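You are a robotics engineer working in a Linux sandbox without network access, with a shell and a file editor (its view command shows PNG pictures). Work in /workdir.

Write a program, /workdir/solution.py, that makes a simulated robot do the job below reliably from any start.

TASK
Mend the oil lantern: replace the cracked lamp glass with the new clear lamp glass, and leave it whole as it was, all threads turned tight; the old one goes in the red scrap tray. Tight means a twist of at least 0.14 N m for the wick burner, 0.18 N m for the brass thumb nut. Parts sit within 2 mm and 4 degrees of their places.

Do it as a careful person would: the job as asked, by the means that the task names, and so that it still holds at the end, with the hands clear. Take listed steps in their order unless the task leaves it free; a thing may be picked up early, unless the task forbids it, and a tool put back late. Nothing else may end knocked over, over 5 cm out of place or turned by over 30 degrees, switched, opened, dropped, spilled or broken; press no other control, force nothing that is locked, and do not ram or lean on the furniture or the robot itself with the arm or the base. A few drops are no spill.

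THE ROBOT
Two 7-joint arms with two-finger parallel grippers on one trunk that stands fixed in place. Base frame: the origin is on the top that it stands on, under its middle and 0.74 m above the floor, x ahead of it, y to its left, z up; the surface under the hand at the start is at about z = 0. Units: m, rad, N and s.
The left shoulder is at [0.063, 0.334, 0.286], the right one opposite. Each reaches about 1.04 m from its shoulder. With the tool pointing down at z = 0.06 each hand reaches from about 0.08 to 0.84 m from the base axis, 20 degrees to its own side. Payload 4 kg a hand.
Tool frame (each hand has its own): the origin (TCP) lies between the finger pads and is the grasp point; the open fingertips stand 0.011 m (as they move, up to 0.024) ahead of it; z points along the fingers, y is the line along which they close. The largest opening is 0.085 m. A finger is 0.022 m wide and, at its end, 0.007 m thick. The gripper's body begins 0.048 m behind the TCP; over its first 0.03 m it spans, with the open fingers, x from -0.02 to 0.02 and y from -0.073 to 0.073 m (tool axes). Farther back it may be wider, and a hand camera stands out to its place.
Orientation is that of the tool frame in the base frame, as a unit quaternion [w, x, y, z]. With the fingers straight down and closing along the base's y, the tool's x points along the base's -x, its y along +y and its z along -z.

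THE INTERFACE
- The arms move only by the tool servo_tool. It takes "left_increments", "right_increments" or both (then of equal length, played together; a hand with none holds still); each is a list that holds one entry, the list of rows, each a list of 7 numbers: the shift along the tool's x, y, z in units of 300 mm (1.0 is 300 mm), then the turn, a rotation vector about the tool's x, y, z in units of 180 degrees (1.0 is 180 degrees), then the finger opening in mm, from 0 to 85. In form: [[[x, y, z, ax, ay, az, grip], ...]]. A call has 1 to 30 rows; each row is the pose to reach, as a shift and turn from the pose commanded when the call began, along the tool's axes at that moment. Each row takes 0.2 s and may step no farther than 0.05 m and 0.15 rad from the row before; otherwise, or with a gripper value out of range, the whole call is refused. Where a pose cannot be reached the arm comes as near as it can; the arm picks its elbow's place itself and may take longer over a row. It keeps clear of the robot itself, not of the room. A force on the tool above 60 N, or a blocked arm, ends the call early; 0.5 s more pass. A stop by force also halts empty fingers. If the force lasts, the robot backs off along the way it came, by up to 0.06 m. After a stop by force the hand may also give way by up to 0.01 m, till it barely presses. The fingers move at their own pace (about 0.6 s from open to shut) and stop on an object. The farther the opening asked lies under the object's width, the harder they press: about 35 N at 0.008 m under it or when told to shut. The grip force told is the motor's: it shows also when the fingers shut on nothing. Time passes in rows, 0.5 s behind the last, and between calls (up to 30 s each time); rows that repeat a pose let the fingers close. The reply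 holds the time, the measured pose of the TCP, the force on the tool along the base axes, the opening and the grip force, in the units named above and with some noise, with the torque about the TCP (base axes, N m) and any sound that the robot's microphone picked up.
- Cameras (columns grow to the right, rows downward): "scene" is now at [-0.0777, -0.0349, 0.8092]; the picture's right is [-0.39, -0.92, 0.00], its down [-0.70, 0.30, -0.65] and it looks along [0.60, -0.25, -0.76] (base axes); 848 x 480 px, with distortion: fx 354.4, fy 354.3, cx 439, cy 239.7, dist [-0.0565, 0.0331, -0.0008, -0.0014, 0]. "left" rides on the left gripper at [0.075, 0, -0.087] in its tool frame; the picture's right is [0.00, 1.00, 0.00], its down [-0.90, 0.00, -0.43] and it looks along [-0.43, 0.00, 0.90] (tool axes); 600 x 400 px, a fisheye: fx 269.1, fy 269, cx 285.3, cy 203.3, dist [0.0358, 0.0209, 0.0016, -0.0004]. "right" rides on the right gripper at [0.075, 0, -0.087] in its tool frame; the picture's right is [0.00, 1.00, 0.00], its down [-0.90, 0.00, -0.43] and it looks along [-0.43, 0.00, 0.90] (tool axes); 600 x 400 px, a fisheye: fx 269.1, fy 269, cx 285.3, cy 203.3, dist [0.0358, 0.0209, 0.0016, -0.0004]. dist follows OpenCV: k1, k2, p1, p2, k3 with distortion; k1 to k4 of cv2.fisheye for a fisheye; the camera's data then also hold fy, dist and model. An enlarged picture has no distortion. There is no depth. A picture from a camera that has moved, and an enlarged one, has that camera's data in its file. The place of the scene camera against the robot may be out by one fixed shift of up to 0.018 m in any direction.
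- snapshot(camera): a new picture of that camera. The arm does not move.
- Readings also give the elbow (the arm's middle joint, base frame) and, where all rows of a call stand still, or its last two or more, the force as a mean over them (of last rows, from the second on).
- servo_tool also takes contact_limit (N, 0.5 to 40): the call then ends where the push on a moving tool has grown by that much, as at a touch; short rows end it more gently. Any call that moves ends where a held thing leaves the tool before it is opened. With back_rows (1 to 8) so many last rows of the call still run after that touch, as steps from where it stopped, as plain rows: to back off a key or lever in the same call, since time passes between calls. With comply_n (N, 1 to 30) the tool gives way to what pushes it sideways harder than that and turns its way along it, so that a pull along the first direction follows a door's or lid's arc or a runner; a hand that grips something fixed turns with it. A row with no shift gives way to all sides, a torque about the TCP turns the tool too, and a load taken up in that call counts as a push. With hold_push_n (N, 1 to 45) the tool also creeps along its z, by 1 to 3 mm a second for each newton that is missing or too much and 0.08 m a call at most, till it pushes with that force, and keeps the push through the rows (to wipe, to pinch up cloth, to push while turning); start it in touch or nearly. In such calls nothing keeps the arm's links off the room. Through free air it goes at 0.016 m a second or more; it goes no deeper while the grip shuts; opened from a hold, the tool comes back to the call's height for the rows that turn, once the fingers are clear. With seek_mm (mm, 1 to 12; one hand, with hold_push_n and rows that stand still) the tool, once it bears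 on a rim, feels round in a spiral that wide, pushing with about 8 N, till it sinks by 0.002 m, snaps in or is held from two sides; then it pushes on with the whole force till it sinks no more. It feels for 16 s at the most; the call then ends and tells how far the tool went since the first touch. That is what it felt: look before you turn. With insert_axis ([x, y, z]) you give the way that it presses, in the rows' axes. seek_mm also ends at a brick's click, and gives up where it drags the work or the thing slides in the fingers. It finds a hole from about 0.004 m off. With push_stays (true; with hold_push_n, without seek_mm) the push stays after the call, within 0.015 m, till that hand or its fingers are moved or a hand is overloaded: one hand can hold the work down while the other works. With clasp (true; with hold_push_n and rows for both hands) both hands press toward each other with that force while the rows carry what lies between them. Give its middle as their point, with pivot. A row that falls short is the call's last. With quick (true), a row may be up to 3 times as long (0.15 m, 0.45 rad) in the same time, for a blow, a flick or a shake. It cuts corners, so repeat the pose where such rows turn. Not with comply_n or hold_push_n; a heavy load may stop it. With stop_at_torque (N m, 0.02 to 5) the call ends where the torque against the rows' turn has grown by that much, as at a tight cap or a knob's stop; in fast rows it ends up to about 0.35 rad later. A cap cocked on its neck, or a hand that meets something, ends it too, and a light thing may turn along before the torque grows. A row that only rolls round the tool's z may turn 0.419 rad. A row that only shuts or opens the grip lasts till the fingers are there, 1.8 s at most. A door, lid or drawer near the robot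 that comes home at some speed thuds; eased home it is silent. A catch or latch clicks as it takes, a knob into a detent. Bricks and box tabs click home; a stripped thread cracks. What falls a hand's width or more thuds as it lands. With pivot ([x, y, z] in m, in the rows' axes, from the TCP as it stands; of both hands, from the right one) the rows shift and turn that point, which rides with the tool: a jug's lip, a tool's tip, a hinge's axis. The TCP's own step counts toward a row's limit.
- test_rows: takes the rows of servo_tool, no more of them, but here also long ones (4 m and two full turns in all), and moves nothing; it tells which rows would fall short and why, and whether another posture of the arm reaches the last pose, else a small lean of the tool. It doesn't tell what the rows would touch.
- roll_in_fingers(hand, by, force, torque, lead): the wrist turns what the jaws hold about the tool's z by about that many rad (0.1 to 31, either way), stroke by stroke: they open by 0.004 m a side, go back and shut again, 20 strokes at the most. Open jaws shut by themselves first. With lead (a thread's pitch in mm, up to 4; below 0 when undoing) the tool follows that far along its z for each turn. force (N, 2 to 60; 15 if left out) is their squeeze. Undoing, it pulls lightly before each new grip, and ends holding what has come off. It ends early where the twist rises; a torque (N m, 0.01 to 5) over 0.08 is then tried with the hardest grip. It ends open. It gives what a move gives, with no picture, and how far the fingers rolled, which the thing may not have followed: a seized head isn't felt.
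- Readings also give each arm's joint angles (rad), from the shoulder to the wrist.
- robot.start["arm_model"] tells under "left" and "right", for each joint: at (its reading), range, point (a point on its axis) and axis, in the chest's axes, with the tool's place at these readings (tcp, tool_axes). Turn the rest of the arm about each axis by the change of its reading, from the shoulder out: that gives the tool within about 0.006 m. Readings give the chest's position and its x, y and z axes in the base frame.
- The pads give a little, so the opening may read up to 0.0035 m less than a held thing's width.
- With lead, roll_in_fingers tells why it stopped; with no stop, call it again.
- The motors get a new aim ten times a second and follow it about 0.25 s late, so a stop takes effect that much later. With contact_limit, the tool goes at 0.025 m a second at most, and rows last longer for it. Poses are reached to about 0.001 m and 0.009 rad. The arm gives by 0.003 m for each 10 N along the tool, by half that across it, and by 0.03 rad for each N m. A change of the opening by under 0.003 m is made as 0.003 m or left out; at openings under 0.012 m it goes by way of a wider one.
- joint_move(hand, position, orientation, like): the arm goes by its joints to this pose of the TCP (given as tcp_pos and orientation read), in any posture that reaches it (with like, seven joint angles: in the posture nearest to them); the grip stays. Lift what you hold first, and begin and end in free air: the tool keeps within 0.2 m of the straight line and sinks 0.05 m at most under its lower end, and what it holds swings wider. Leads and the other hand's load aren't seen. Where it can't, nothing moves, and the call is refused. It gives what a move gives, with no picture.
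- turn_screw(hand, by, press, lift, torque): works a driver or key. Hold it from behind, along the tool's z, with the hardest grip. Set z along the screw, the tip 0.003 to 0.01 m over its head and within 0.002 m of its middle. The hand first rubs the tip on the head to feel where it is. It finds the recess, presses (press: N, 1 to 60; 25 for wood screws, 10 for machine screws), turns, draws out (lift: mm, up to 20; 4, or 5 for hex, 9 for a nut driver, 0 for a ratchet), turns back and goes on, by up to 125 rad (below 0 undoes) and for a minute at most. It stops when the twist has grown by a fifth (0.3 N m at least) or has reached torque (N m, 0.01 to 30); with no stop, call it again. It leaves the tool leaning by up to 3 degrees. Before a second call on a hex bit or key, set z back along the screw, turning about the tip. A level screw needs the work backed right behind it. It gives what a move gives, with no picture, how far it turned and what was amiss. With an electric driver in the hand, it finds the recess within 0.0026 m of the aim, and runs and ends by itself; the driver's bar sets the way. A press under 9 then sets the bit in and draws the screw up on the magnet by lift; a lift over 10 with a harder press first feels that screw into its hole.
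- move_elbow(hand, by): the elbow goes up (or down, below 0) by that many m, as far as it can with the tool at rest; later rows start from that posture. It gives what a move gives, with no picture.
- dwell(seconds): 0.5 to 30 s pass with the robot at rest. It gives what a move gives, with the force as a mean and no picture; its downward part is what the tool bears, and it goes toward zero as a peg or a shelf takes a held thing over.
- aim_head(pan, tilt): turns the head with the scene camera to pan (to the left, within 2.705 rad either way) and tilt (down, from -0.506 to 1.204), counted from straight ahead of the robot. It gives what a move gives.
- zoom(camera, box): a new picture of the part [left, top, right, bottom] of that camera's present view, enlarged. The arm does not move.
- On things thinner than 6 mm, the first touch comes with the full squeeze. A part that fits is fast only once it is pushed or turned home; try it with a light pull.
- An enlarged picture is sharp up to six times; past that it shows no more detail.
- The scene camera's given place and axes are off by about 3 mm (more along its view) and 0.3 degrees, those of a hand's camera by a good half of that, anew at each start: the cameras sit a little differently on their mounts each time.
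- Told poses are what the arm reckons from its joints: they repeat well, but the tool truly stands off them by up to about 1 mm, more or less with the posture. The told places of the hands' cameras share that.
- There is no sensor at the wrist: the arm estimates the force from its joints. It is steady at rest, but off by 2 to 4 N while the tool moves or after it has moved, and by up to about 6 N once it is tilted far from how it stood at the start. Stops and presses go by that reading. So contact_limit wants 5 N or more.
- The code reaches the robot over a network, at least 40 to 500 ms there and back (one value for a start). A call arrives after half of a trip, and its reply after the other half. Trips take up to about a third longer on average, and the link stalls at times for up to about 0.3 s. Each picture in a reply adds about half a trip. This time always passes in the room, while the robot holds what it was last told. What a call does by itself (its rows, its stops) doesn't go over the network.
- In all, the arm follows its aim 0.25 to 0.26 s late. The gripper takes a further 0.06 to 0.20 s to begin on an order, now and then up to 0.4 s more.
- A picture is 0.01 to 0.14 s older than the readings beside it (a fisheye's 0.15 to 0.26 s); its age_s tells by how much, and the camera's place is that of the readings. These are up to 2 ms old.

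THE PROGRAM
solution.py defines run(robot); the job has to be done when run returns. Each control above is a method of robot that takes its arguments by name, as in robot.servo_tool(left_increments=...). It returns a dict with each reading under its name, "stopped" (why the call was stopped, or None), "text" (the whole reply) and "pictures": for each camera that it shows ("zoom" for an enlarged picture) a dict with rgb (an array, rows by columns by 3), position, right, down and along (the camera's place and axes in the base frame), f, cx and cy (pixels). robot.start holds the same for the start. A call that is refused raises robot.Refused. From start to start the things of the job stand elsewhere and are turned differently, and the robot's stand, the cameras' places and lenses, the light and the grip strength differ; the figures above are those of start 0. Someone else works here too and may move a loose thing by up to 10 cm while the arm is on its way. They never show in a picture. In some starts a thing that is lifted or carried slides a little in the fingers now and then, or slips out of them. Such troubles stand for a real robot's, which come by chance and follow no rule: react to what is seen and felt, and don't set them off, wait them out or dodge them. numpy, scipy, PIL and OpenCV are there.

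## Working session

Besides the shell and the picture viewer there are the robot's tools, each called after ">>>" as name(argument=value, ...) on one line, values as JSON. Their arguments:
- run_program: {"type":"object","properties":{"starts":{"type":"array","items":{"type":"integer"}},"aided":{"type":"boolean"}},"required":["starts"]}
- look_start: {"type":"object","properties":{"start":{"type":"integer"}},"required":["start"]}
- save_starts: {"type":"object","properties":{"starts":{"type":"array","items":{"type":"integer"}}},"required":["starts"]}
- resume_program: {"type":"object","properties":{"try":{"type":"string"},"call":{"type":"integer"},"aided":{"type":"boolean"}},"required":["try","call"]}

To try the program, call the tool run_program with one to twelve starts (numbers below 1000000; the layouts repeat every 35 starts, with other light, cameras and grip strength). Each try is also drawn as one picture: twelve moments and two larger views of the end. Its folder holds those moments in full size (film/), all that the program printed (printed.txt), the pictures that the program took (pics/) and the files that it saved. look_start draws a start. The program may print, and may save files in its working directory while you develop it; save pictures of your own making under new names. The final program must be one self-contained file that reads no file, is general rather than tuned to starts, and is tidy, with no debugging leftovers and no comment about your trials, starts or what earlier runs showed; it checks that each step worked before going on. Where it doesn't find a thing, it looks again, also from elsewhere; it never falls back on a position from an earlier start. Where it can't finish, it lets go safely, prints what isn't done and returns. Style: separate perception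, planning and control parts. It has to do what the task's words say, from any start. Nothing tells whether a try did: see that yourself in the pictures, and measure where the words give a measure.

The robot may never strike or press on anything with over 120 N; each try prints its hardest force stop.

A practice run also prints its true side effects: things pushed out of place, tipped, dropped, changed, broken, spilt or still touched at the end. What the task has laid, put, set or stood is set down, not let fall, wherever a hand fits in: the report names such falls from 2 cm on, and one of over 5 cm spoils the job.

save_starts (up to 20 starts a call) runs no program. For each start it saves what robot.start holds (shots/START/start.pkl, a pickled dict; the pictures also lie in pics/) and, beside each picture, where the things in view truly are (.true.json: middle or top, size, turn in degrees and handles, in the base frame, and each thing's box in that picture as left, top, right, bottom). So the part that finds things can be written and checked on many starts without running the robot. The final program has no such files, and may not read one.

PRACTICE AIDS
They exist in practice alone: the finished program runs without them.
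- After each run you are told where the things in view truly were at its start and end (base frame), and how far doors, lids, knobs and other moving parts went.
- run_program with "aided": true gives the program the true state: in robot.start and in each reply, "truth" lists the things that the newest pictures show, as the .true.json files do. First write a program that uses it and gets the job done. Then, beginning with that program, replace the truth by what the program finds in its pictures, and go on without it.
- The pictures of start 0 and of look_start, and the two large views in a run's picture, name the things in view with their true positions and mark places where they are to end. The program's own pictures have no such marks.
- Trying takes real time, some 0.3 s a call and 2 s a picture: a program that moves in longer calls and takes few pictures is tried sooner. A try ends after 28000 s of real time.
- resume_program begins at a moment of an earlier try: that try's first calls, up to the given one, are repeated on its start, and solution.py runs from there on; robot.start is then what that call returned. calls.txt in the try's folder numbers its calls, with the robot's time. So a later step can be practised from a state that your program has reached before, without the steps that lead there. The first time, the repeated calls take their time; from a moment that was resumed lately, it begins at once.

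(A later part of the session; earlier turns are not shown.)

```bash
cd /workdir && sed -n 1,420p src/d_control.py
```

```text
# ======================================================================================
# Control
# ======================================================================================

class Mishap(Exception):
    """A step did not go as planned."""


class Hand:
    """One arm with its gripper. Moves are reckoned from the pose last commanded, the aim."""

    def __init__(self, robot, side, readings):
        self.robot, self.side, self.readings = robot, side, readings
        self.aim, self.gape = self.pose, WIDE_OPEN

    def read(self, name):
        return self.readings[f"{self.side}_{name}"]

    @property
    def pose(self):
        w, x, y, z = self.read("orientation")
        return Pose(self.read("tcp_pos"), Rotation.from_quat([x, y, z, w]).as_matrix())

    @property
    def yaw(self):
        return tool_angles(self.aim)[0]

    def grips(self, grip):
        return self.read("grip_force") > 6 and abs(self.read("opening") - grip.width) < 0.004

    def call(self, tool, **arguments):
        reply = getattr(self.robot, tool)(**arguments)
        self.readings.update(reply)
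        return reply

    def rows(self, steps):
        """Pairs of pose and opening, as servo_tool takes them."""
        moves = [(self.aim.inverse() @ pose, gape) for pose, gape in steps]
        rows = [[*(move.p / 0.3), *(Rotation.from_matrix(move.R).as_rotvec() / np.pi), 1000 * gape] for move, gape in moves]
        return {f"{self.side}_increments": [np.array(rows, float).tolist()]}

    def play(self, steps, **options):
        """Go through the steps; returns why the arm was stopped, or None."""
        for first in range(0, len(steps), 30):
            chunk = steps[first:first + 30]
            stopped = self.call("servo_tool", **self.rows(chunk), **options)["stopped"]
            self.aim, self.gape = chunk[-1]
            if stopped or "hold_push_n" in options or np.linalg.norm(self.pose.p - self.aim.p) > 0.006:
                self.aim = self.pose
            if stopped:
                return stopped
        return None

    def go(self, steps):
        """Go through steps in which nothing should stop the arm."""
        if stopped := self.play(steps):
            raise Mishap(f"the {self.side} arm was stopped: {stopped}")

    def line(self, goal, gape=None, step=0.04):
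        """Steps along a straight line; the yaw runs evenly, never through the wrist's dead end at zero."""
        start, end, way = tool_angles(self.aim), tool_angles(goal), goal.p - self.aim.p
        count = int(max(np.linalg.norm(way) / step, np.linalg.norm(end - start) / 7.5)) + 1
        return [(tool_pose(self.aim.p + share * way, *(start + share * (end - start))), self.gape if gape is None else gape)
                for share in np.arange(1, count + 1) / count]

    def roll(self, degrees, gape, rise=0.0, pace=23.5):
        """Steps that only roll the hand, to a higher yaw for degrees above zero."""
        count = int(abs(degrees) / pace) + 1
        return [(Pose(self.aim.p + share * rise * UP, self.aim.R @ turn("z", -share * degrees)), gape)
                for share in np.arange(1, count + 1) / count]

    def move(self, goal, gape=None, step=0.04, within=0.006):
        """Move through free air and come to rest that near to the goal."""
        steps = self.line(goal, gape, step)
        self.go(steps + steps[-1:])
        self.settle(goal, within)

    def settle(self, goal, within):
        for _ in range(4):
            error = self.pose.p - self.aim.p
            if np.linalg.norm(self.pose.p - goal.p) < within:
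                return
            self.aim = self.aim.shifted(error * (1.0 if np.linalg.norm(error) > 0.002 else 0.6))
            steps = self.line(goal)
            self.go(steps + steps[-1:])
        if np.linalg.norm(self.pose.p - goal.p) > max(within, 0.003):
            raise Mishap(f"the {self.side} hand can't get there")

    def feel(self, way, limit=7, step=0.005):
        """Move slowly by that way; returns whether something stopped the hand."""
        return bool(self.play(self.line(self.aim.shifted(way), step=step), contact_limit=limit))

    def rise_to(self, height, gape=None):
        if self.aim.p[2] < height - 0.001:
            self.move(self.aim.at_height(height), gape)

    def fingers(self, gape):
        self.play([(self.aim, gape)])

    def can_reach(self, goal):
        return "every row is in reach" in self.call("test_rows", **self.rows(self.line(goal, step=0.2)[::-3][::-1]))["text"]

    def swing(self, goal, posture):
        """Go by the joints into the arm's working posture."""
        x, y, z, w = Rotation.from_matrix(goal.R).as_quat()
        stopped = self.call("joint_move", hand=self.side, position=goal.p.tolist(), orientation=[w, x, y, z], like=posture)["stopped"]
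        self.aim = self.pose
        if stopped:
            raise Mishap(f"the {self.side} arm was stopped: {stopped}")


class Eye:
    """The camera on a hand."""

    def __init__(self, hand, other, scene):
        self.hand, self.other, self.scene = hand, other, scene
        self.lens = View(hand.readings["pictures"][hand.side])
        self.on_tool = hand.pose.inverse() @ self.lens.told
        self.mount = np.zeros(6)

    def view(self, picture, load=True):
        """The picture with the hands left out, and with load also what they hold."""
        tool, part = self.hand.pose, self.scene.held
        fingers = placed(finger_shape(self.hand.read("opening")), tool)
        if self.other.pose.p[2] < tool.p[2] - 0.08:
            fingers += placed(finger_shape(self.other.read("opening")), self.other.pose)
        if part and load:
            fingers += placed(part.shape, tool @ part.pose)
        return View(picture, tool, fingers).remount(self.mount)

    def wide(self):
        return self.view(self.hand.call("snapshot", camera=self.hand.side)["pictures"][self.hand.side])

    def close(self, point, radius, load=True):
        """An enlarged picture of what lies within the radius around the point."""
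        self.lens.camera = self.hand.pose @ self.on_tool
        half = np.clip(radius * self.lens.pixels_per_metre(point), 50, min(self.lens.size) // 2 - 1)
        middle = np.clip(self.lens.project(point), half, np.array(self.lens.size) - half)
        box = [int(edge) for edge in (*(middle - half), *(middle + half))]
        return self.view(self.hand.call("zoom", camera=self.hand.side, box=box)["pictures"]["zoom"], load)


WIDE_OPEN = 0.085
LEFT_REST = tool_pose((0.56, 0.17, 0.32), 275, STEADY_PITCH)
LEFT_POSTURE = [-0.2, 0.55, 0.0, 1.55, -1.0, 1.4, -1.05]
RIGHT_POSTURE = [0.15, 0.4, 0.1, 1.1, 0.0, 1.6, 0.7]
OVERVIEW_HEIGHT = 0.38
VIEWPOINTS = [(0.0, 0.0, 0), (0.14, 0.06, 0), (-0.12, 0.06, 0), (0.24, 0.04, 70), (0.0, 0.10, -80)]  # along, before, turned
NUT_TWIST, BURNER_TWIST = 0.18, 0.14  # N m that count as tight
TWIST_MARGIN = 0.07                   # N m, for the doubt in the arm's readings
MOST_STEPS, MOST_MISHAPS = 60, 12


class Mender:
    """Carries out the steps, and keeps the scene up to date."""

    def __init__(self, robot):
        readings = dict(robot.start)
        self.robot, self.scene = robot, Scene()
        self.left, self.right = Hand(robot, "left", readings), Hand(robot, "right", readings)
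        self.eye = Eye(self.right, self.left, self.scene)
        pictures = readings["pictures"]
        self.first_views = [View(pictures["scene"]), self.eye.view(pictures["right"]),
                            Eye(self.left, self.right, self.scene).view(pictures["left"])]
        self.calibrated = False

    # ---- looking

    def get_ready(self):
        """Bring both arms into their working postures, find the lantern and calibrate the camera on it."""
        lantern, right = self.scene.lantern, self.right
        places = likely_places(self.first_views, lantern.shape, lantern.material, 3)
        self.left.fingers(0)
        self.left.rise_to(LEFT_REST.p[2])
        self.left.swing(LEFT_REST, LEFT_POSTURE)
        right.rise_to(OVERVIEW_HEIGHT)
        for place in places + [np.array([0.5, y, 0]) for y in (-0.25, -0.45, -0.05)]:
            overview = tool_pose(place + 0.03 * heading(225) + OVERVIEW_HEIGHT * UP, 225)
            right.swing(overview, RIGHT_POSTURE)
            right.move(overview, WIDE_OPEN)
            fit = search(self.eye.wide(), lantern)
            if fit.score > GOOD_MATCH:
                lantern.pose = upright(fit.pose.p, yaw_near(fit.pose.yaw, 180, 135))
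                return self.calibrate()
        raise Mishap("the lantern was not found")

    def calibrate(self):
        lantern = self.scene.lantern
        views = [self.lantern_view(yaw) for yaw in (305, 215, 125)]
        fit = fit_outline(views, lantern.shape, lantern.material, lantern.pose, ON_TABLE, 0.015, calibrate=True)
        if fit.score < 0.8:
            raise Mishap("the lantern was not seen clearly")
        lantern.pose, self.eye.mount, self.calibrated = fit.pose, fit.mount, True

    def lantern_view(self, yaw):
        centre, held = self.scene.lantern.pose.p, self.scene.held
        self.travel(tool_pose(centre + 0.035 * heading(yaw) + 0.27 * UP, yaw), None if held else WIDE_OPEN)
        return self.eye.close(centre + 0.11 * UP, 0.085)

    def measure_lantern(self, yaw):
        lantern = self.scene.lantern
        fit = refit(self.lantern_view(yaw), lantern)
        if fit.score < GOOD_MATCH:
            raise Mishap("the lantern is not as it was")
        lantern.pose = fit.pose

    def survey(self):
        """Look over the table from above, from one place after another, until all that is loose is found."""
        scene, lantern = self.scene, self.scene.lantern
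        missing, views, yaw = scene.loose, [], seat_yaw(scene)
        for along, before, turned in VIEWPOINTS:
            point = lantern.pose.p + along * heading(yaw - 90) + (0.03 - before) * heading(yaw) + OVERVIEW_HEIGHT * UP
            self.travel(tool_pose(point, np.clip(yaw + turned, 90, 300)))
            views.append(self.eye.wide())
            if scene.old_glass in missing and scene.tray.pose and tray_is_filled(views[-1], scene.tray):
                scene.old_glass.state, scene.old_glass.pose = "scrapped", upright(scene.tray.pose.p)
                missing.remove(scene.old_glass)
            for thing, pose in locate(views[-1], scene, missing).items():
                thing.pose = upright(pose.p, yaw_near(pose.yaw, 180, lantern.pose.yaw)) if thing is lantern else pose
                missing.remove(thing)
            if not missing:
                break
        for thing in missing:
            if thing not in scene.parts or not thing.lost_over_seat:
                raise Mishap(f"the {thing.name} was not found")
            thing.state, thing.lost_over_seat = "askew", False
        if not scene.held:
            scene.table, scene.tall = map_table(views[0], scene.solids())

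    def glance(self):
        """Make sure, as far as it can be seen from here, that nothing has been moved."""
        known = [thing for thing in self.scene.loose if thing.pose]
        for thing, pose in locate(self.eye.wide(), self.scene, known).items():
            if apart(pose.place(thing.height / 2 * UP), thing.middle) > 0.012:
                raise Mishap(f"the {thing.name} has been moved")

    def inspect(self, part):
        """See how the held part sits in the fingers."""
        self.check_grip()
        view = self.eye.close(self.right.pose.place(part.middle), 0.6 * (part.height + part.radius) + 0.015, load=False)
        part.pose = pose_in_fingers(view.without(self.scene.solids()), part)

    def check_grip(self):
        part = self.scene.held
        if part and not self.right.grips(part.grip):
            raise Mishap(f"the {part.name} is not in the fingers")

    # ---- moving and gripping

    def travel(self, goal, gape=None):
        """Take the right hand over everything to the pose, or to the lowest such place above it."""
        scene, right, part = self.scene, self.right, self.scene.held
        below = np.linalg.norm(np.concatenate(placed(part.shape, part.pose)), axis=1).max() if part else 0.024
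        height = max(solid[:, 2].max() for solid in scene.solids()) + below + 0.018
        right.rise_to(height)
        right.move(goal.at_height(max(goal.p[2], height)), gape)
        self.check_grip()

    def first_in_reach(self, hand, poses, purpose):
        for pose in poses:
            if hand.can_reach(pose):
                return pose
        raise Mishap(f"there is no room to {purpose}")

    def steady(self):
        """Have the left hand press the tank to the table."""
        scene, left = self.scene, self.left
        if scene.steadied:
            return
        for _ in range(5):
            self.survey()
            scene.hold = self.first_in_reach(left, choose_holds(scene), "hold the tank")
            if not (blocking := parts_in_way(scene, scene.hold)):
                return self.press_tank()
            self.pick_up(blocking[0])
            self.set_aside(blocking[0])
        raise Mishap("there is no room to hold the tank")

    def press_tank(self):
        left, hold = self.left, self.scene.hold
        back = -hold.R[:, 2] * FLAT
        self.scene.steadied = True
        left.move(hold.shifted(0.04 * back + 0.13 * UP))
        self.glance()
        left.move(hold.shifted(0.04 * back + 0.012 * UP), within=0.002)
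        self.glance()
        left.move(hold.shifted(0.008 * UP), step=0.02, within=0.0015)
        if not left.feel(-0.016 * UP, step=0.004) or abs(left.pose.p[2] - hold.p[2]) > 0.004:
            raise Mishap("the left hand missed the tank")
        # A pressing arm yields forward; easing back by as much keeps it from shoving the tank.
        left.play([(left.aim.shifted(ease * back), 0) for ease in np.linspace(0, 0.0025, 5)],
                  hold_push_n=20, push_stays=True, insert_axis=(hold.R.T @ -UP).tolist())

    def let_go_of_tank(self):
        scene, left = self.scene, self.left
        if scene.steadied:
            left.play(left.line(left.aim.shifted(0.028 * UP), step=0.01))
            left.aim = left.pose
            left.move(scene.hold.shifted(-0.04 * scene.hold.R[:, 2] * FLAT).at_height(left.aim.p[2] + 0.01))
            left.rise_to(scene.hold.p[2] + 0.13)
            left.move(LEFT_REST)
            scene.steadied = False

    def come_down(self, goal, gape, top):
        """Bring the open fingers down to the pose, feeling their way from the thing's top on."""
        above = goal.at_height(max(top, goal.p[2]) + 0.026)
        self.right.move(above, gape, within=0.0008)
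        if self.right.feel(goal.p - above.p, 8):
            raise Mishap("the fingers met something")

    def reach_to_seat(self, part, yaw):
        seat = self.scene.seat(part)
        goal = tool_pose(seat.p + part.grip.height * UP, yaw)
        self.travel(goal, part.grip.gape)
        self.come_down(goal, part.grip.gape, seat.p[2] + min(part.height, part.grip.height + 0.008))

    def grasp(self, part, pose):
        """Shut the fingers on a part that stands in that pose."""
        self.right.fingers(part.grip.squeeze)
        self.take_as_held(part, pose)
        self.check_grip()

    def take_as_held(self, part, pose):
        part.state, part.pose = "held", self.right.pose.inverse() @ pose
        part.pose.p[1] = 0.0

    def release(self, part, state, pose=None):
        self.right.fingers(part.grip.gape)
        part.state, part.pose = state, pose
        self.right.move(self.right.aim.shifted(0.04 * UP), step=0.02)

    def set_down(self, part, goal, state):
        """Lower the held part until it stands, with the hand about in that pose, and let go of it."""
        right, yaw = self.right, tool_angles(goal)[0]
        foot = (goal @ part.pose).p * FLAT + lowest(part, goal @ part.pose) * UP
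        self.travel(goal)
        self.glance()
        right.move(tool_for(part, foot + 0.05 * UP, yaw))
        self.inspect(part)
        right.move(tool_for(part, foot + 0.02 * UP, yaw), step=0.015)
        touched = right.feel(-0.035 * UP)
        self.check_grip()
        pose = right.pose @ part.pose
        if not touched or lowest(part, pose) > foot[2] + 0.014:
            raise Mishap(f"the {part.name} did not come to stand")
        self.release(part, state, upright(pose.p * FLAT + foot[2] * UP, pose.yaw) if pose.tilt < 20 else None)

    # ---- threads

    def turn_nut(self, nut, degrees):
        """Turn the nut between the fingers, following its thread."""
        right, rise = self.right, THREAD_PITCH * degrees / 360
        right.go([(right.aim, nut.grip.squeeze)] + right.roll(degrees, nut.grip.squeeze, rise))
        if not right.grips(nut.grip):
            self.lose(nut)
            raise Mishap("the thumb nut is not in the fingers")
        nut.lift = min(nut.lift + rise, THREAD_LENGTH)

    def screw(self, nut, lift):
        """Move the nut, which the fingers stand around, that far up its thread, stroke by stroke."""
        right, gape = self.right, nut.grip.gape
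        for degrees in strokes_for(lift):
            start = WRIST_MIDDLE - degrees / 2
            steps = [(right.aim, gape)] + right.roll(start - right.yaw, gape)
            right.go(steps + steps[-1:])
            right.settle(tool_pose(self.scene.seat(nut).p + nut.grip.height * UP, start), 0.001)
            self.turn_nut(nut, degrees)

    def feel_top(self, nut):
        """The height of the TCP when the shut fingertips touch the nut from above."""
        right = self.right
        above = tool_pose(self.scene.seat(nut).p + (nut.height + FINGERTIP_EDGE[2] + 0.009) * UP, WRIST_MIDDLE)
        self.travel(above, 0)
        right.move(above)
        if not right.feel(-0.018 * UP, step=0.003):
            self.lose(nut)
            raise Mishap("the thumb nut is not on its rod")
        return right.pose.p[2]

    def twist(self, grip, degrees):
        """Tighten what stands between the open fingers by that much at most; returns the twist that it withstood."""
        right, moments = self.right, []
        right.fingers(grip.squeeze)
        if not right.grips(grip):
            raise Mishap("the fingers shut on nothing")
        right.play(right.roll(-degrees, grip.squeeze, pace=10), stop_at_torque=0.3)
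        for _ in range(3):
            right.go(right.roll(-3, grip.squeeze))
            moments.append(right.read("moment")[2])
        right.fingers(grip.gape)
        return np.median(moments) - right.read("moment")[2]

    # ---- the steps

    def unscrew(self, nut):
        scene, right = self.scene, self.right
        self.steady()
        self.measure_lantern(seat_yaw(scene))
        if nut.top is None:
            nut.top = self.feel_top(nut)
        self.reach_to_seat(nut, WRIST_MIDDLE - WRIST_SWEEP / 2)
        nut.state = "askew"
        for _ in range(6):
            self.screw(nut, THREAD_LENGTH - nut.lift + 0.55 * THREAD_PITCH)
            before = right.aim
            self.take_as_held(nut, scene.seat(nut))
            caught = right.feel(0.013 * UP, 8)
            self.check_grip()
            if not caught:
                return
            nut.state = "askew"
            right.move(before)
        raise Mishap("the thumb nut does not come off")

    def take_off(self, part):
        """Lift the hood or a glass straight off the lantern."""
        yaw = seat_yaw(self.scene, part)
        self.measure_lantern(yaw)
```

```bash
cd /workdir && sed -n 421,900p src/d_control.py
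```

```text
        self.reach_to_seat(part, yaw)
        self.grasp(part, self.scene.seat(part))
        if self.right.feel(0.02 * UP, 10):
            self.check_grip()
            part.state = "askew"
            raise Mishap(f"the {part.name} does not come free")

    def pick_up(self, part):
        """Take a part from the table."""
        scene, right = self.scene, self.right
        over = tool_pose(part.middle * FLAT + (part.height + 0.06) * UP, tool_angles(choose_grips(scene, part)[0])[0])
        self.travel(over, part.grip.gape)
        self.glance()
        right.move(over)
        view = self.eye.close(part.middle, part.radius + part.height / 4 + 0.02)
        part.pose = examine(view.without(scene.solids(part)), part)
        if not part.pose:
            raise Mishap(f"the {part.name} is not where it was")
        goal = self.first_in_reach(right, choose_grips(scene, part), f"grip the {part.name}")
        if np.linalg.norm(tool_angles(goal) - tool_angles(over)) > 25:
            self.travel(goal)
        self.come_down(goal, part.grip.gape, min(np.concatenate(placed(part.shape, part.pose))[:, 2].max(), goal.p[2] + 0.03))
        self.grasp(part, part.pose)
        right.move(right.aim.shifted(0.03 * UP), step=0.015)
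        self.inspect(part)

    def set_aside(self, part):
        self.set_down(part, self.first_in_reach(self.right, choose_spots(self.scene, part), f"set the {part.name} down"), "loose")
        if not part.pose:
            self.recover()

    def scrap(self, glass):
        scene = self.scene
        self.set_down(glass, self.first_in_reach(self.right, choose_tray_spots(scene, glass), "reach the tray"), "scrapped")
        self.travel(tool_pose(scene.tray.pose.p + 0.06 * heading(self.right.yaw) + 0.3 * UP, self.right.yaw))
        if not tray_is_filled(self.eye.wide(), scene.tray):
            glass.state, glass.pose = "loose", None
            raise Mishap("the cracked glass is not in the tray")

    def tighten_burner(self, lantern):
        """Twist the burner in the narrow range of yaws that the rods and the left hand leave."""
        self.steady()
        self.measure_lantern(seat_yaw(self.scene))
        goal = tool_pose(lantern.pose.p + (TANK_TOP + BURNER_GRIP.height) * UP, yaw_near(lantern.pose.yaw - 37, 180, 98))
        self.travel(goal, BURNER_GRIP.gape)
        self.come_down(goal, BURNER_GRIP.gape, ROD_TOP)
        for _ in range(40):
            self.scene.burner_tight = self.twist(BURNER_GRIP, 5) > BURNER_TWIST + TWIST_MARGIN
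            self.right.move(goal)
            if self.scene.burner_tight:
                return self.right.move(goal.at_height(ROD_TOP + 0.03), step=0.02)
        raise Mishap("the wick burner does not get tight")

    def put_on(self, part):
        scene, right, is_nut = self.scene, self.right, part in self.scene.nuts
        if is_nut:
            self.steady()
        else:
            self.let_go_of_tank()
        self.pick_up(part)
        if abs(swing_of(part)) > 3:
            return
        yaw = seat_yaw(scene, part)
        self.measure_lantern(yaw)
        self.inspect(part)
        part.lift = THREAD_LENGTH * is_nut
        if not part.is_round:
            yaw = yaw_near(right.yaw + scene.lantern.pose.yaw - (right.aim @ part.pose).yaw, 180, yaw)
        self.insert(part, yaw)
        if is_nut:
            part.state = "started"
            self.turn_nut(part, WRIST_MIDDLE - WRIST_SWEEP / 2 - right.yaw)
            self.screw(part, 0.6 * THREAD_PITCH - part.lift)
        self.release(part, "started" if is_nut else "fitted")

    def insert(self, part, yaw):
        """Lower the held part onto its seat, at one point after another until it sinks home."""
        right, seat = self.right, self.scene.seat(part).p
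        entry = (BURNER_TOP if part.body is GLASS else ROD_TOP) + 0.007
        self.travel(tool_for(part, seat, yaw))

        def is_home():
            return abs((right.pose @ part.pose).p[2] - seat[2]) < 0.003

        for offset in points_around(part.play):
            if abs(swing_of(part)) > 3:
                break
            right.move(tool_for(part, (seat + offset) * FLAT + entry * UP, yaw), within=0.0007)
            right.feel((seat[2] - entry - 0.006) * UP)
            self.check_grip()
            if not is_home():
                self.inspect(part)
            if is_home():
                return
            right.move(tool_for(part, (seat + offset) * FLAT + entry * UP, yaw), step=0.02)
        raise Mishap(f"the {part.name} did not go on")

    def run_down(self, nut):
        """Bring the nut to just above the hood: screwed any farther alone, it would tip the hood."""
        self.steady()
        self.measure_lantern(seat_yaw(self.scene))
        for _ in range(4):
            nut.lift = self.feel_top(nut) - nut.top
            if 0 < nut.lift < 0.0009:
                nut.state = "run down"
                return
            self.reach_to_seat(nut, WRIST_MIDDLE)
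            self.screw(nut, 0.00045 - nut.lift)
            self.release(nut, "started")
        nut.state = "askew"
        raise Mishap("the thumb nut does not run down")

    def tighten_nuts(self, _):
        """Tighten the nuts by turns, a little at a time, until one after the other holds."""
        scene, holding = self.scene, 0
        self.steady()
        self.measure_lantern(seat_yaw(scene))
        for nut in 8 * sorted(scene.nuts, key=lambda nut: -nut.lift):
            self.reach_to_seat(nut, WRIST_MIDDLE + 60)
            holding = holding + 1 if self.twist(nut.grip, 120) > NUT_TWIST + TWIST_MARGIN else 0
            if holding == 3:
                break
        for nut in scene.nuts:
            nut.lift = self.feel_top(nut) - nut.top
        tight = holding == 3 and all(abs(nut.lift) < 0.0013 for nut in scene.nuts)
        for nut in scene.nuts:
            nut.state = "fitted" if tight else "started"
        if not tight:
            raise Mishap("the thumb nuts did not get tight evenly")

    def check(self, _):
        """With the hands clear, see that the lantern stands whole."""
        self.let_go_of_tank()
        self.measure_lantern(seat_yaw(self.scene))
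        self.survey()
        self.scene.checked = True

    # ---- mishaps

    def lose(self, part):
        part.state, part.pose = "loose", None
        part.lost_over_seat = apart(self.right.pose.p, self.scene.seat(part).p) < 0.02

    def get_clear(self):
        """Let go of all that is not carried, and draw both hands back."""
        scene, right = self.scene, self.right
        right.aim = right.pose
        if scene.held and not right.grips(scene.held.grip):
            self.lose(scene.held)
        if not scene.held:
            right.fingers(min(right.read("opening") + 0.014, WIDE_OPEN))
        if right.aim.p[2] < 0.22:
            right.feel((0.22 - right.aim.p[2]) * UP, 15)
        self.let_go_of_tank()

    def recover(self):
        self.get_clear()
        self.survey()

    def give_up(self):
        """Set down what is held, if need be right where it is, and leave the hands clear."""
        part = self.scene.held
        with suppress(Mishap, self.robot.Refused):
            self.get_clear()
            if self.scene.held:
                self.set_aside(part)
        with suppress(Mishap, self.robot.Refused):
            if self.scene.held:
                self.right.feel(-self.right.aim.p[2] * UP)
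                self.release(part, "loose")
            self.right.rise_to(0.3)

    def mend(self):
        mishaps, troubled = 0, False
        for _ in range(MOST_STEPS):
            try:
                if not self.calibrated:
                    self.get_ready()
                elif troubled:
                    self.recover()
                troubled = False
                if not (step := next_step(self.scene)):
                    return print("Done: the lantern is mended, and the cracked glass is in the scrap tray.")
                self.do(*step)
            except (Mishap, self.robot.Refused) as mishap:
                print(f"Trouble: {mishap}")
                mishaps, troubled = mishaps + 1, True
                if mishaps == MOST_MISHAPS:
                    break
        self.give_up()
        print("Not done: " + "; ".join(left_to_do(self.scene)) + ".")

    def do(self, action, thing):
        getattr(self, action.replace(" ", "_"))(thing)


def run(robot):
    Mender(robot).mend()
```

```bash
cd /workdir && cat src/b_perception.py; cat dev/log.py; cat lg.sh mk.sh
```

```text
# ======================================================================================
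# Perception
# ======================================================================================

class View:
    """A picture, its camera, and maps of how much each pixel looks like each material."""

    def __init__(self, picture, tool=None, fingers=()):
        self.picture, self.tool = picture, tool
        self.size = picture["rgb"].shape[1::-1]
        self.focal = np.array([picture["f"], picture.get("fy", picture["f"])])
        self.centre = np.array([picture["cx"], picture["cy"]])
        self.told = Pose(picture["position"], np.array([picture["right"], picture["down"], picture["along"]]).T)
        self.camera = self.told
        self.fingers = fingers

    def remount(self, error):
        """Correct the camera's place by how it sits on the hand (six numbers, tool axes)."""
        self.camera = self.told.nudged(error, self.tool.R)
        return self

    def without(self, solids):
        """The same view with what these solids cover left out."""
        view = copy(self)
        view.hidden = self.hidden | self.cover(solids, 2)
        return view

    def project(self, points):
        local = (np.asarray(points) - self.camera.p) @ self.camera.R
        across, depth = local[..., :2], local[..., 2:]
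        k = self.picture.get("dist")
        if self.picture.get("model") == "fisheye":
            radius = np.linalg.norm(across, axis=-1, keepdims=True) + 1e-12
            angle = np.arctan2(radius, depth)
            across = across / radius * angle * np.polyval([*k[::-1], 1], angle ** 2)
        else:
            across = across / np.maximum(depth, 1e-3)
            if k is not None:
                across = across * np.polyval([k[4], k[1], k[0], 1], np.sum(across ** 2, axis=-1, keepdims=True))
        return self.centre + self.focal * across

    def shows(self, pixels, border=0):
        return np.all((pixels >= border) & (pixels <= np.array(self.size) - 1 - border), axis=-1)

    def pixels_per_metre(self, point):
        return self.focal[0] / np.linalg.norm(point - self.camera.p)

    def cover(self, solids, grow=0):
        """Mask of the pixels that the solids cover."""
        mask = np.zeros(self.size[::-1], np.uint8)
        for solid in solids:
            pixels = np.clip(self.project(solid), -2e4, 2e4)
            cv2.fillConvexPoly(mask, cv2.convexHull(np.round(pixels * 8).astype(np.int32)), 1, shift=3)
        return cv2.dilate(mask, disc(grow)) if grow else mask

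    @cached_property
    def hidden(self):
        return self.cover(self.fingers, 2)

    @cached_property
    def tones(self):
        """Greenness, yellowness and brightness (logarithms), counted from the grey table's."""
        red, green, blue = np.log(cv2.GaussianBlur(self.picture["rgb"].astype(np.float32), (0, 0), 1.0) + 4).transpose(2, 0, 1)
        tones = np.dstack([green - red, green - blue, green])
        grey = (np.abs(tones[..., 0] + 0.08) < 0.2) & (np.abs(tones[..., 1] - 0.15) < 0.25) & (green > 4.1)
        return tones - np.median(tones[grey] if grey.any() else tones.reshape(-1, 3), axis=0)

    def material(self, name):
        green, yellow, bright = self.tones.transpose(2, 0, 1)
        if name == "brass":
            return ramp(yellow, 0.10, 0.50) * ramp(green, -0.95, -0.70)
        if name == "red":
            return ramp(-green, 0.25, 0.75) * ramp(-yellow, -0.45, -0.25)
        if name == "clear":
            return ramp(green, 0.0, 0.11) * ramp(bright, -0.9, -0.6)
        return ramp(green - bright, 0.2, 0.7)


def ramp(values, low, high):
    return np.clip((values - low) / (high - low), 0, 1)


def disc(radius):
    return cv2.getStructuringElement(cv2.MORPH_ELLIPSE, (2 * int(radius) + 1,) * 2)


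def sample(image, pixels):
    """Interpolated values at a two-dimensional array of pixels."""
    return cv2.remap(image, pixels.astype(np.float32), None, cv2.INTER_LINEAR, borderMode=cv2.BORDER_REPLICATE)


def outline(view, shape, pose, spacing=0.0015):
    """Points of the shape (own frame) on its outline, their outward normals in the picture, and which are in sight."""
    projected = [view.project(solid).astype(np.float32) for solid in placed(shape, pose)]
    corners = [cv2.convexHull(pixels, returnPoints=False)[:, 0] for pixels in projected]
    step = max(1.5, spacing * view.pixels_per_metre(pose.p))
    points, normals, in_sight = [], [], []
    for index, (solid, pixels, ring) in enumerate(zip(shape, projected, corners)):
        ring = np.r_[ring, ring[0]]
        sides = np.diff(pixels[ring], axis=0)
        lengths = np.linalg.norm(sides, axis=1) + 1e-9
        run = np.r_[0, np.cumsum(lengths)]
        at = np.arange(step / 2, min(run[-1], 400 * step), step)
        side = np.searchsorted(run, at) - 1
        share = ((at - run[side]) / lengths[side])[:, None]
        point = solid[ring[side]] * (1 - share) + solid[ring[side + 1]] * share
        normal = sides[side][:, ::-1] * [1, -1] / lengths[side, None]
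        beyond = view.project(pose.place(point)) + normal * step / 2
        column, row = np.clip(np.round(beyond), 0, np.array(view.size) - 1).astype(int).T
        keep = view.cover(placed(shape[:index] + shape[index + 1:], pose))[row, column] == 0
        points.append(point[keep])
        normals.append(normal[keep])
        in_sight.append((view.shows(beyond, 3) & (view.hidden[row, column] == 0))[keep])
    return np.concatenate(points), np.concatenate(normals), np.concatenate(in_sight)


def find_edges(likeness, pixels, normals, reach):
    """Where, along each normal, the material ends: the offset, and how clear that edge is."""
    width = 4
    offsets = np.arange(-int(reach) - width - 1, int(reach) + width + 2)
    profiles = sample(likeness, pixels[:, None] + offsets[None, :, None] * normals[:, None])
    taps = np.arange(-width, width + 1)
    kernel = -taps * np.exp(-0.5 * (taps / 2.0) ** 2)
    fall = cv2.filter2D(profiles, -1, kernel[None] / kernel[:width].sum())[:, width:-width]
    offsets = offsets[width:-width]
    best = 1 + np.argmax((fall * (1 - 0.5 * (offsets / offsets[-1]) ** 2))[:, 1:-1], axis=1)
    before, peak, after = (fall[np.arange(len(best)), best + k] for k in (-1, 0, 1))
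    fine = np.clip(0.5 * (before - after) / np.minimum(before - 2 * peak + after, -1e-6), -1, 1)
    return offsets[best] + fine, peak


class Fit:
    """A fitted pose, the share of its outline that is in sight, and the share of that which was seen."""

    def __init__(self, pose=None, match=0.0, in_sight=0.0, mount=None):
        self.pose, self.match, self.in_sight, self.mount = pose, match, in_sight, mount

    @property
    def score(self):
        return self.match * min(1.0, self.in_sight / 0.5)


def fit_outline(views, shape, material, guess, freedom, reach=0.008, axes=np.eye(3), calibrate=False):
    """Move a shape from the guess until its outline lies on the material's edges in all views.

    Freedom tells how far the guess may be off along and about the axes; zero holds it fixed.
    With calibrate, the place of the camera on the hand is fitted along with the pose.
    """
    doubt = np.r_[freedom, MOUNT_DOUBT * calibrate, EDGE_DOUBT]
    free = np.flatnonzero(doubt)
    likeness = [view.material(material) for view in views]

    def unpack(values):
        full = np.zeros(13)
        full[free] = values * doubt[free]
        if calibrate:
            for view in views:
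                view.remount(full[6:12])
        return guess.nudged(full[:6], axes), full[6:12], full[12]

    def misses(values, edges):
        pose, _, swell = unpack(values)
        return np.concatenate([np.sum((view.project(pose.place(points)) - seen) * normals, axis=1) / zoom + swell
                               for view, points, normals, seen, zoom in edges])

    values = np.zeros(len(free))
    for span in np.r_[np.geomspace(reach, 0.0015, 5), 0.0015]:
        pose = unpack(values)[0]
        edges, expected, whole = [], 0, 0
        for view, image in zip(views, likeness):
            points, normals, in_sight = outline(view, shape, pose)
            points, normals, whole = points[in_sight], normals[in_sight], whole + len(points)
            if len(points):
                pixels = view.project(pose.place(points))
                zoom = view.focal[0] / np.linalg.norm(pose.place(points) - view.camera.p, axis=1)
                offset, strength = find_edges(image, pixels, normals, max(3, span * zoom.mean()))
                keep = strength > 0.15
                edges.append((view, points[keep], normals[keep], (pixels + offset[:, None] * normals)[keep], zoom[keep]))
                expected += len(points)
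        if sum(len(edge[1]) for edge in edges) < 15:
            return Fit(guess, 0.0, expected / max(whole, 1))
        for _ in range(3):
            miss = misses(values, edges)
            slopes = np.array([misses(values + 0.01 * step, edges) - miss for step in np.eye(len(free))]) / 0.01
            weights = 1 / (1 + (miss / (span / 4)) ** 2) / (3 * EDGE_DOUBT) ** 2
            values -= np.linalg.solve(slopes * weights @ slopes.T + np.eye(len(free)), slopes * weights @ miss + values)
    slack = max(0.0008, 1.2 / np.concatenate([edge[4] for edge in edges]).mean())
    pose, mount, _ = unpack(values)
    return Fit(pose, np.sum(np.abs(misses(values, edges)) < slack) / expected, expected / whole, mount)


EDGE_DOUBT = 0.0002
MOUNT_DOUBT = np.array([0.002, 0.002, 0.002, 0.003, 0.003, 0.003])
ON_TABLE = np.array([0.02, 0.02, 0, 0, 0, 0.3])
GOOD_MATCH = 0.65
GRID_STEP = 0.005
GRID = np.stack(np.meshgrid(np.arange(0.0, 1.0, GRID_STEP), np.arange(-0.8, 0.5, GRID_STEP), [0.0], indexing="ij"), -1)[:, :, 0]


def likely_places(views, shape, material, count, allowed=True):
    """The cells of GRID where the shape would best explain a lone patch of the material in the views."""
    places = GRID.reshape(-1, 3)
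    corners = np.concatenate(shape)
    corners = corners[np.unique(np.argmax(corners @ PROBES.T, axis=0))]
    middle = corners.mean(axis=0)
    total, seen, struck = np.zeros(len(places)), np.zeros(len(places)), np.zeros(len(places), bool)
    looks = []
    for view in views:
        pixels = view.project(places + middle)
        likeness = view.material(material) * (1 - view.hidden)
        shown = view.shows(pixels) & (sample(view.hidden, pixels.reshape(-1, 2, 2)).ravel() == 0)
        struck |= shown & (sample(cv2.blur(likeness, (7, 7)), pixels.reshape(-1, 2, 2)).ravel() > 0.25)
        looks.append((view, cv2.integral(likeness), shown))
    for view, sums, shown in looks:
        chosen = np.flatnonzero(shown & struck)
        pixels = view.project(places[chosen, None] + corners)
        low, high = pixels.min(axis=1), pixels.max(axis=1)
        inner, inner_area = box_sums(sums, low, high)
        outer, outer_area = box_sums(sums, low - 0.2 * (high - low), high + 0.2 * (high - low))
        total[chosen] += inner / (inner_area + 1) - 1.5 * (outer - inner) / (outer_area - inner_area + 1)
        seen[chosen] += 1
    score = total / (seen + 0.5) * np.ravel(allowed)
    found = []
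    while len(found) < count and score.max() > 0.05:
        found.append(places[np.argmax(score)])
        score[np.linalg.norm(places - found[-1], axis=1) < 0.5 * np.ptp(corners[:, :2], axis=0).max()] = 0
    return found


PROBES = np.array([turn("z", around) @ turn("y", up)[:, 0] for around in range(0, 360, 30) for up in (-60, -10, 10, 60)])


def box_sums(sums, low, high):
    limit = np.array(sums.shape[::-1]) - 1
    (left, top), (right, bottom) = (np.clip(np.round(corner), 0, limit).astype(int).T for corner in (low, high))
    return sums[bottom, right] - sums[top, right] - sums[bottom, left] + sums[top, left], (right - left) * (bottom - top)


def search(view, thing, allowed=True):
    """The best fit of the thing in the allowed cells of GRID, in any way that it can rest there."""
    fits = [Fit()]
    for tilt in thing.tilts:
        rest = resting(thing.shape, tilt)
        shape = placed(thing.shape, rest)
        turns = range(0, 360, 30) if tilt % 180 else (0,) if thing.is_round else range(0, 180, 30)
        for place in likely_places([view], shape, thing.material, 3, allowed):
            for yaw in turns:
                fits.append(fit_outline([view], shape, thing.material, upright(place, yaw), ON_TABLE, 0.02))
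                fits[-1].pose = fits[-1].pose @ rest
    return max(fits, key=lambda fit: fit.score)


def refit(view, thing):
    """The fit of the thing near to where it was."""
    return fit_outline([view], thing.shape, thing.material, thing.pose, ON_TABLE, 0.01) if thing.pose else Fit()


def locate(view, scene, things):
    """Look for the things where they were, and else all over the table; returns the poses of those found."""
    fits = {thing: refit(view.without(scene.solids(thing)), thing) for thing in things}
    found = {thing: fit.pose for thing, fit in fits.items() if fit.score > GOOD_MATCH}
    allowed = True if scene.table is None else distance_to(scene.table) < 0.02
    for thing in things:
        if thing not in found and (not thing.pose or fits[thing].in_sight > 0.5):
            others = scene.solids(*things) + [solid for other, pose in found.items() for solid in placed(other.shape, pose)]
            fit = search(view.without(others), thing, allowed)
            if fit.score > GOOD_MATCH:
                found[thing] = fit.pose
    return found


def examine(view, part):
    """The exact pose of a loose part from a close view, or None if it is not there."""
    fit = refit(view, part)
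    if fit.score < 0.9:
        near = np.linalg.norm((GRID - part.middle) * FLAT, axis=-1) < 0.03
        fit = max(fit, search(view, part, near), key=lambda fit: fit.score)
    return fit.pose if fit.score > GOOD_MATCH else None


def pose_in_fingers(view, part):
    """How the held part sits in the tool frame: as it was gripped, unless it has clearly slid or swung."""
    shape = placed(part.shape, part.pose)

    def best(starts, freedom):
        fits = [fit_outline([view], shape, part.material, view.tool @ start, freedom, 0.003, view.tool.R) for start in starts]
        return max(fits, key=lambda fit: fit.match)

    slid = best([Pose(down * UP) for down in (0, 0.004, 0.008, 0.012)], [0.0007, 0.0004, 0.004, 0, 0, 0])
    swung = best([Pose(down * UP, turn("y", swing)) for down in (0, 0.006) for swing in (-24, -12, 0, 12, 24)],
                 [0.002, 0.0004, 0.004, 0, 0.1, 0])
    if swung.match > max(slid.match + 0.12, 0.8):
        return view.tool.inverse() @ swung.pose @ part.pose
    down = (view.tool.inverse() @ slid.pose).p[2]
    return part.pose.shifted(down * UP) if slid.match > 0.5 and abs(down) > 0.0015 else part.pose


def tray_is_filled(view, tray):
    """Whether something dark stands or lies on the tray's floor."""
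    floor = view.cover([tray.pose.place(block((-0.058, 0.058), (-0.044, 0.044), (TRAY_FLOOR,)))]) > view.hidden
    red = (view.tones[..., 2] - view.tones[..., 0])[floor]
    return red.size > 100 and np.mean(red < np.percentile(red, 75) - 0.45) > 0.06


def map_table(view, known):
    """Two masks over GRID: table that is bare or bears a known solid, and unknown things that may be tall."""
    things = view.cover(known, 7)
    beside = (view.cover(known, 22) > things) & (view.hidden == 0)
    tones = cv2.GaussianBlur(view.tones, (0, 0), 1.0)
    green, yellow, bright = (tones - np.median(tones[beside], axis=0)).transpose(2, 0, 1)
    shade = bright + 1.5 * yellow
    slope = np.hypot(cv2.Sobel(shade, -1, 1, 0), cv2.Sobel(shade, -1, 0, 1)) / 8
    plain = (np.abs(green) < 0.09) & (np.abs(yellow) < 0.08) & (shade > -0.8) & (shade < 0.4) & (slope < 0.03)
    plain = cv2.morphologyEx((plain & (view.hidden == 0)).astype(np.uint8), cv2.MORPH_OPEN, disc(3))
    labels = cv2.connectedComponents(plain, connectivity=4)[1]
    around = np.bincount(labels[beside], minlength=labels.max() + 1)
    around[0] = 0
    table = np.isin(labels, np.flatnonzero(around > 0.15 * around.sum())) | (things > 0)
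    table = cv2.dilate(cv2.morphologyEx(table.astype(np.uint8), cv2.MORPH_CLOSE, disc(6)), disc(2))
    # Past the table's edge lies the plain floor; what stands on the table has colour or dark marks.
    marked = ((np.abs(green) > 0.15) | (np.abs(yellow) > 0.25) | (bright < -0.7)) & (table == 0) & (view.hidden == 0)
    marked = cv2.morphologyEx(marked.astype(np.uint8), cv2.MORPH_OPEN, disc(2))
    pixels = view.project(GRID)
    shown = view.shows(pixels)
    table, marked, hidden = ((sample(mask, pixels) > 0) & shown for mask in (table, marked, view.hidden))
    return table, ~table & ((distance_to(marked) < 0.09) | hidden)


def distance_to(cells):
    """For each cell of GRID, how far it is to the nearest of the given cells."""
    return cv2.distanceTransform((~cells).astype(np.uint8), cv2.DIST_L2, 5) * GRID_STEP


# ---------------- DEV ONLY ----------------
import pickle, time, traceback, os, sys
np.set_printoptions(precision=1, suppress=True, linewidth=220)
LOG = open('log.txt', 'a')
_print = print
def print(*a):
    _print(*a, file=LOG); LOG.flush()
    if str(a[0]).startswith(('Trouble', 'Done', 'Not done')): _print(f'#{NCALL[0]}', str(a[0])[:90])
M = None
RESUME = None
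def T(): return round(M.right.readings['time_s'])
def things():
    t = M.right.readings.get('truth', []) if M else []
    return t.get('things', t) if isinstance(t, dict) else t
def truth_of(name, near):
    c = [t for t in things() if name in t['name'] and 'centre' in t]
    return min(c, key=lambda t: np.linalg.norm(np.array(t['centre']) - near)) if c else None
NAMES = {'thumb nut': 'nut', 'hood': 'hood', 'cracked glass': 'cracked', 'clear glass': 'clear lamp', 'lantern': 'tank', 'scrap tray': 'tray'}
def note(*a): print(f'  #{NCALL[0]} t{T()}', *a)
_call = Hand.call
NCALL = [0]
def call(self, tool, **kw):
    try: r = _call(self, tool, **kw)
    except Exception as e:
        print('REFUSED', tool, repr(e)[:200]); raise
    NCALL[0] += 1
    std = ('time_s', 'left_', 'right_', 'chest', 'head pan', 'left joints allow', 'right joints allow', 'every row is in')
    ex = [l for l in r['text'].split('\n') if l and not l.startswith(std)]
    if tool not in ('zoom', 'snapshot') and (r['stopped'] or ex):
        why = (r['stopped'] or '').replace('the force on the tool changed by as much as', 'contact')
        if 'contact was asked' in why: why = 'contact'
        note(f'{self.side} z{self.pose.p[2]*1000:.1f}', why[:110], '|', str([e for e in ex if not e.startswith('stopped')])[:200])
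    return r
Hand.call = call
_view = Eye.view
def view(self, picture, load=True):
    v = _view(self, picture, load)
    if self.hand.side == 'right' and M:
        pickle.dump(dict(picture, rgb=cv2.imencode('.png', picture['rgb'])[1], tcp=(v.tool.p, v.tool.R), fingers=v.fingers, mount=self.mount, truth=things(), state=state_of(M, False)), open(f'v{NCALL[0]:03d}.pkl', 'wb'))
    return v
Eye.view = view
def pk(p): return None if p is None else (p.p, p.R)
def state_of(m, maps=True):
    s = m.scene
    return dict(things=[dict(state=t.state, pose=pk(t.pose), **({k: getattr(t, k) for k in ('lift', 'top', 'lost_over_seat')} if t in s.parts else {})) for t in (s.lantern, s.tray, *s.parts)],
                table=None if s.table is None else np.packbits(s.table), tall=None if s.tall is None else np.packbits(s.tall), hold=pk(s.hold), flags=(s.steadied, s.burner_tight, s.checked), mount=m.eye.mount,
                hands=[(pk(h.aim), h.gape) for h in (m.left, m.right)])
def restore(s, d):
    for t, e in zip((s.lantern, s.tray, *s.parts), d['things']):
        t.__dict__.update(e); t.pose = e['pose'] and Pose(*e['pose'])
    s.table, s.tall = (None if d[k] is None else np.unpackbits(d[k])[:GRID[..., 0].size].reshape(GRID.shape[:2]).astype(bool) for k in ('table', 'tall'))
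    s.hold = d['hold'] and Pose(*d['hold']); s.steadied, s.burner_tight, s.checked = d['flags']
def wrap(name, after):
    f = getattr(Mender, name)
    def g(self, *a, **k):
        r = f(self, *a, **k); after(self, r, *a); return r
    setattr(Mender, name, g)
_do = Mender.do
def do(self, action, thing):
    print(f'#{NCALL[0]} t{T()} == {action} {thing.name}'); pickle.dump(state_of(self), open(f's{NCALL[0]:03d}.pkl', 'wb')); _do(self, action, thing)
Mender.do = do
def lantern_note(self, *a):
    L = self.scene.lantern.pose; t = truth_of('tank', L.p)
    note('lantern', L.p[:2] * 1000, round(L.yaw, 1), *(['true', t['centre'][:2], t['yaw'], t['tilt']] if t else []))
wrap('measure_lantern', lantern_note); wrap('calibrate', lantern_note)
def survey_note(self, r):
    out = []
    for p in self.scene.loose[1:]:
        t = truth_of(NAMES[p.name], p.middle)
        out.append(f"{p.name} {(p.middle[:2] * 1000).round()} t{p.pose.tilt:.0f}" + (f" err {apart(np.array(t['centre']), p.middle) * 1000:.1f}" if t else ''))
    note('survey', '; '.join(out))
wrap('survey', survey_note)
def inspect_note(self, r, part):
    tool = self.right.pose; t = truth_of(NAMES[part.name], tool.p)
    note(f'inhand {part.name}', part.middle * 1000, f'sw {swing_of(part):.1f} F {self.right.read("grip_force")}', *(['true', tool.inverse().place(np.array(t['centre'])) * 1000, t['tilt']] if t else []))
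wrap('inspect', inspect_note)
wrap('feel_top', lambda self, r, nut: note(f'top {r*1000:.1f} lift {(r - (nut.top or r))*1000:.2f} counted {nut.lift*1000:.2f}'))
wrap('press_tank', lambda self, r: note('pressed', self.left.pose.p * 1000, self.left.read('ft_force')))
STROKES = []
_turn = Mender.turn_nut
def turn_nut(self, nut, degrees):
    R = self.right; ax = self.scene.seat(nut).p; e0 = (R.pose.p - ax)[:2] * 1000; t0 = R.readings['time_s']; n0 = NCALL[0]
    _turn(self, nut, degrees); e1 = (R.pose.p - ax)[:2] * 1000
    STROKES.append(f"{np.hypot(*e0):.1f}/{np.hypot(*e1):.1f}/{180 - R.pose.tilt:.1f}/{R.read('moment')[2]:.2f}")
Mender.turn_nut = turn_nut
def screw_note(self, r, nut, lift):
    note(f'screw {lift*1000:.2f}', ' '.join(STROKES), 'el', round(self.right.read('elbow')[2], 3), 'L', self.left.pose.p[:2] * 1000); STROKES.clear()
wrap('screw', screw_note)
MZ = []
_call2 = Hand.call
def call2(self, tool, **kw):
    r = _call2(self, tool, **kw); MZ.append((round(tool_angles(self.pose)[0]), self.read('moment')[2])); del MZ[:-6]; return r
Hand.call = call2
wrap('twist', lambda self, r, *a: note(f'twist {r:.2f}', MZ))
def run(robot):
    global M
    t0 = time.time()
    try:
        if RESUME:
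            name, k = RESUME; now = robot.start
            first = pickle.load(open(f"/workdir/shots/{name.split('start')[1]}/start.pkl", 'rb'))
            class Stand: start = first; Refused = robot.Refused
            m = Mender(Stand); m.robot = m.left.robot = m.right.robot = robot
            m.right.readings.update({a: b for a, b in now.items() if a != 'pictures'})
            d = pickle.load(open(f'/workdir/runs/{name}/s{k:03d}.pkl', 'rb')); restore(m.scene, d)
            m.eye.mount, m.calibrated, NCALL[0] = d['mount'], True, k
            for h, (aim, gape) in zip((m.left, m.right), d['hands']): h.aim, h.gape = Pose(*aim), gape
            M = m
        else:
            M = Mender(robot)
        M.mend()
    except Exception as e:
        print(traceback.format_exc()[-700:]); _print('FAILED', NCALL[0], repr(e)[:200])
    _print('wall', round(time.time() - t0))
sed -e "s/np.float64//g; s/array//g; s/stopped in row/row/g; s/ (right hand)//g; s/ (left hand)//g; s/, /,/g; s/  */ /g; s/\x27//g" runs/$1/log.txt | cut -c1-${2:-170}
cat src/a_head.py src/b_perception.py src/c_planning.py src/d_control.py "$@" > solution.py; python3 -m py_compile solution.py
```

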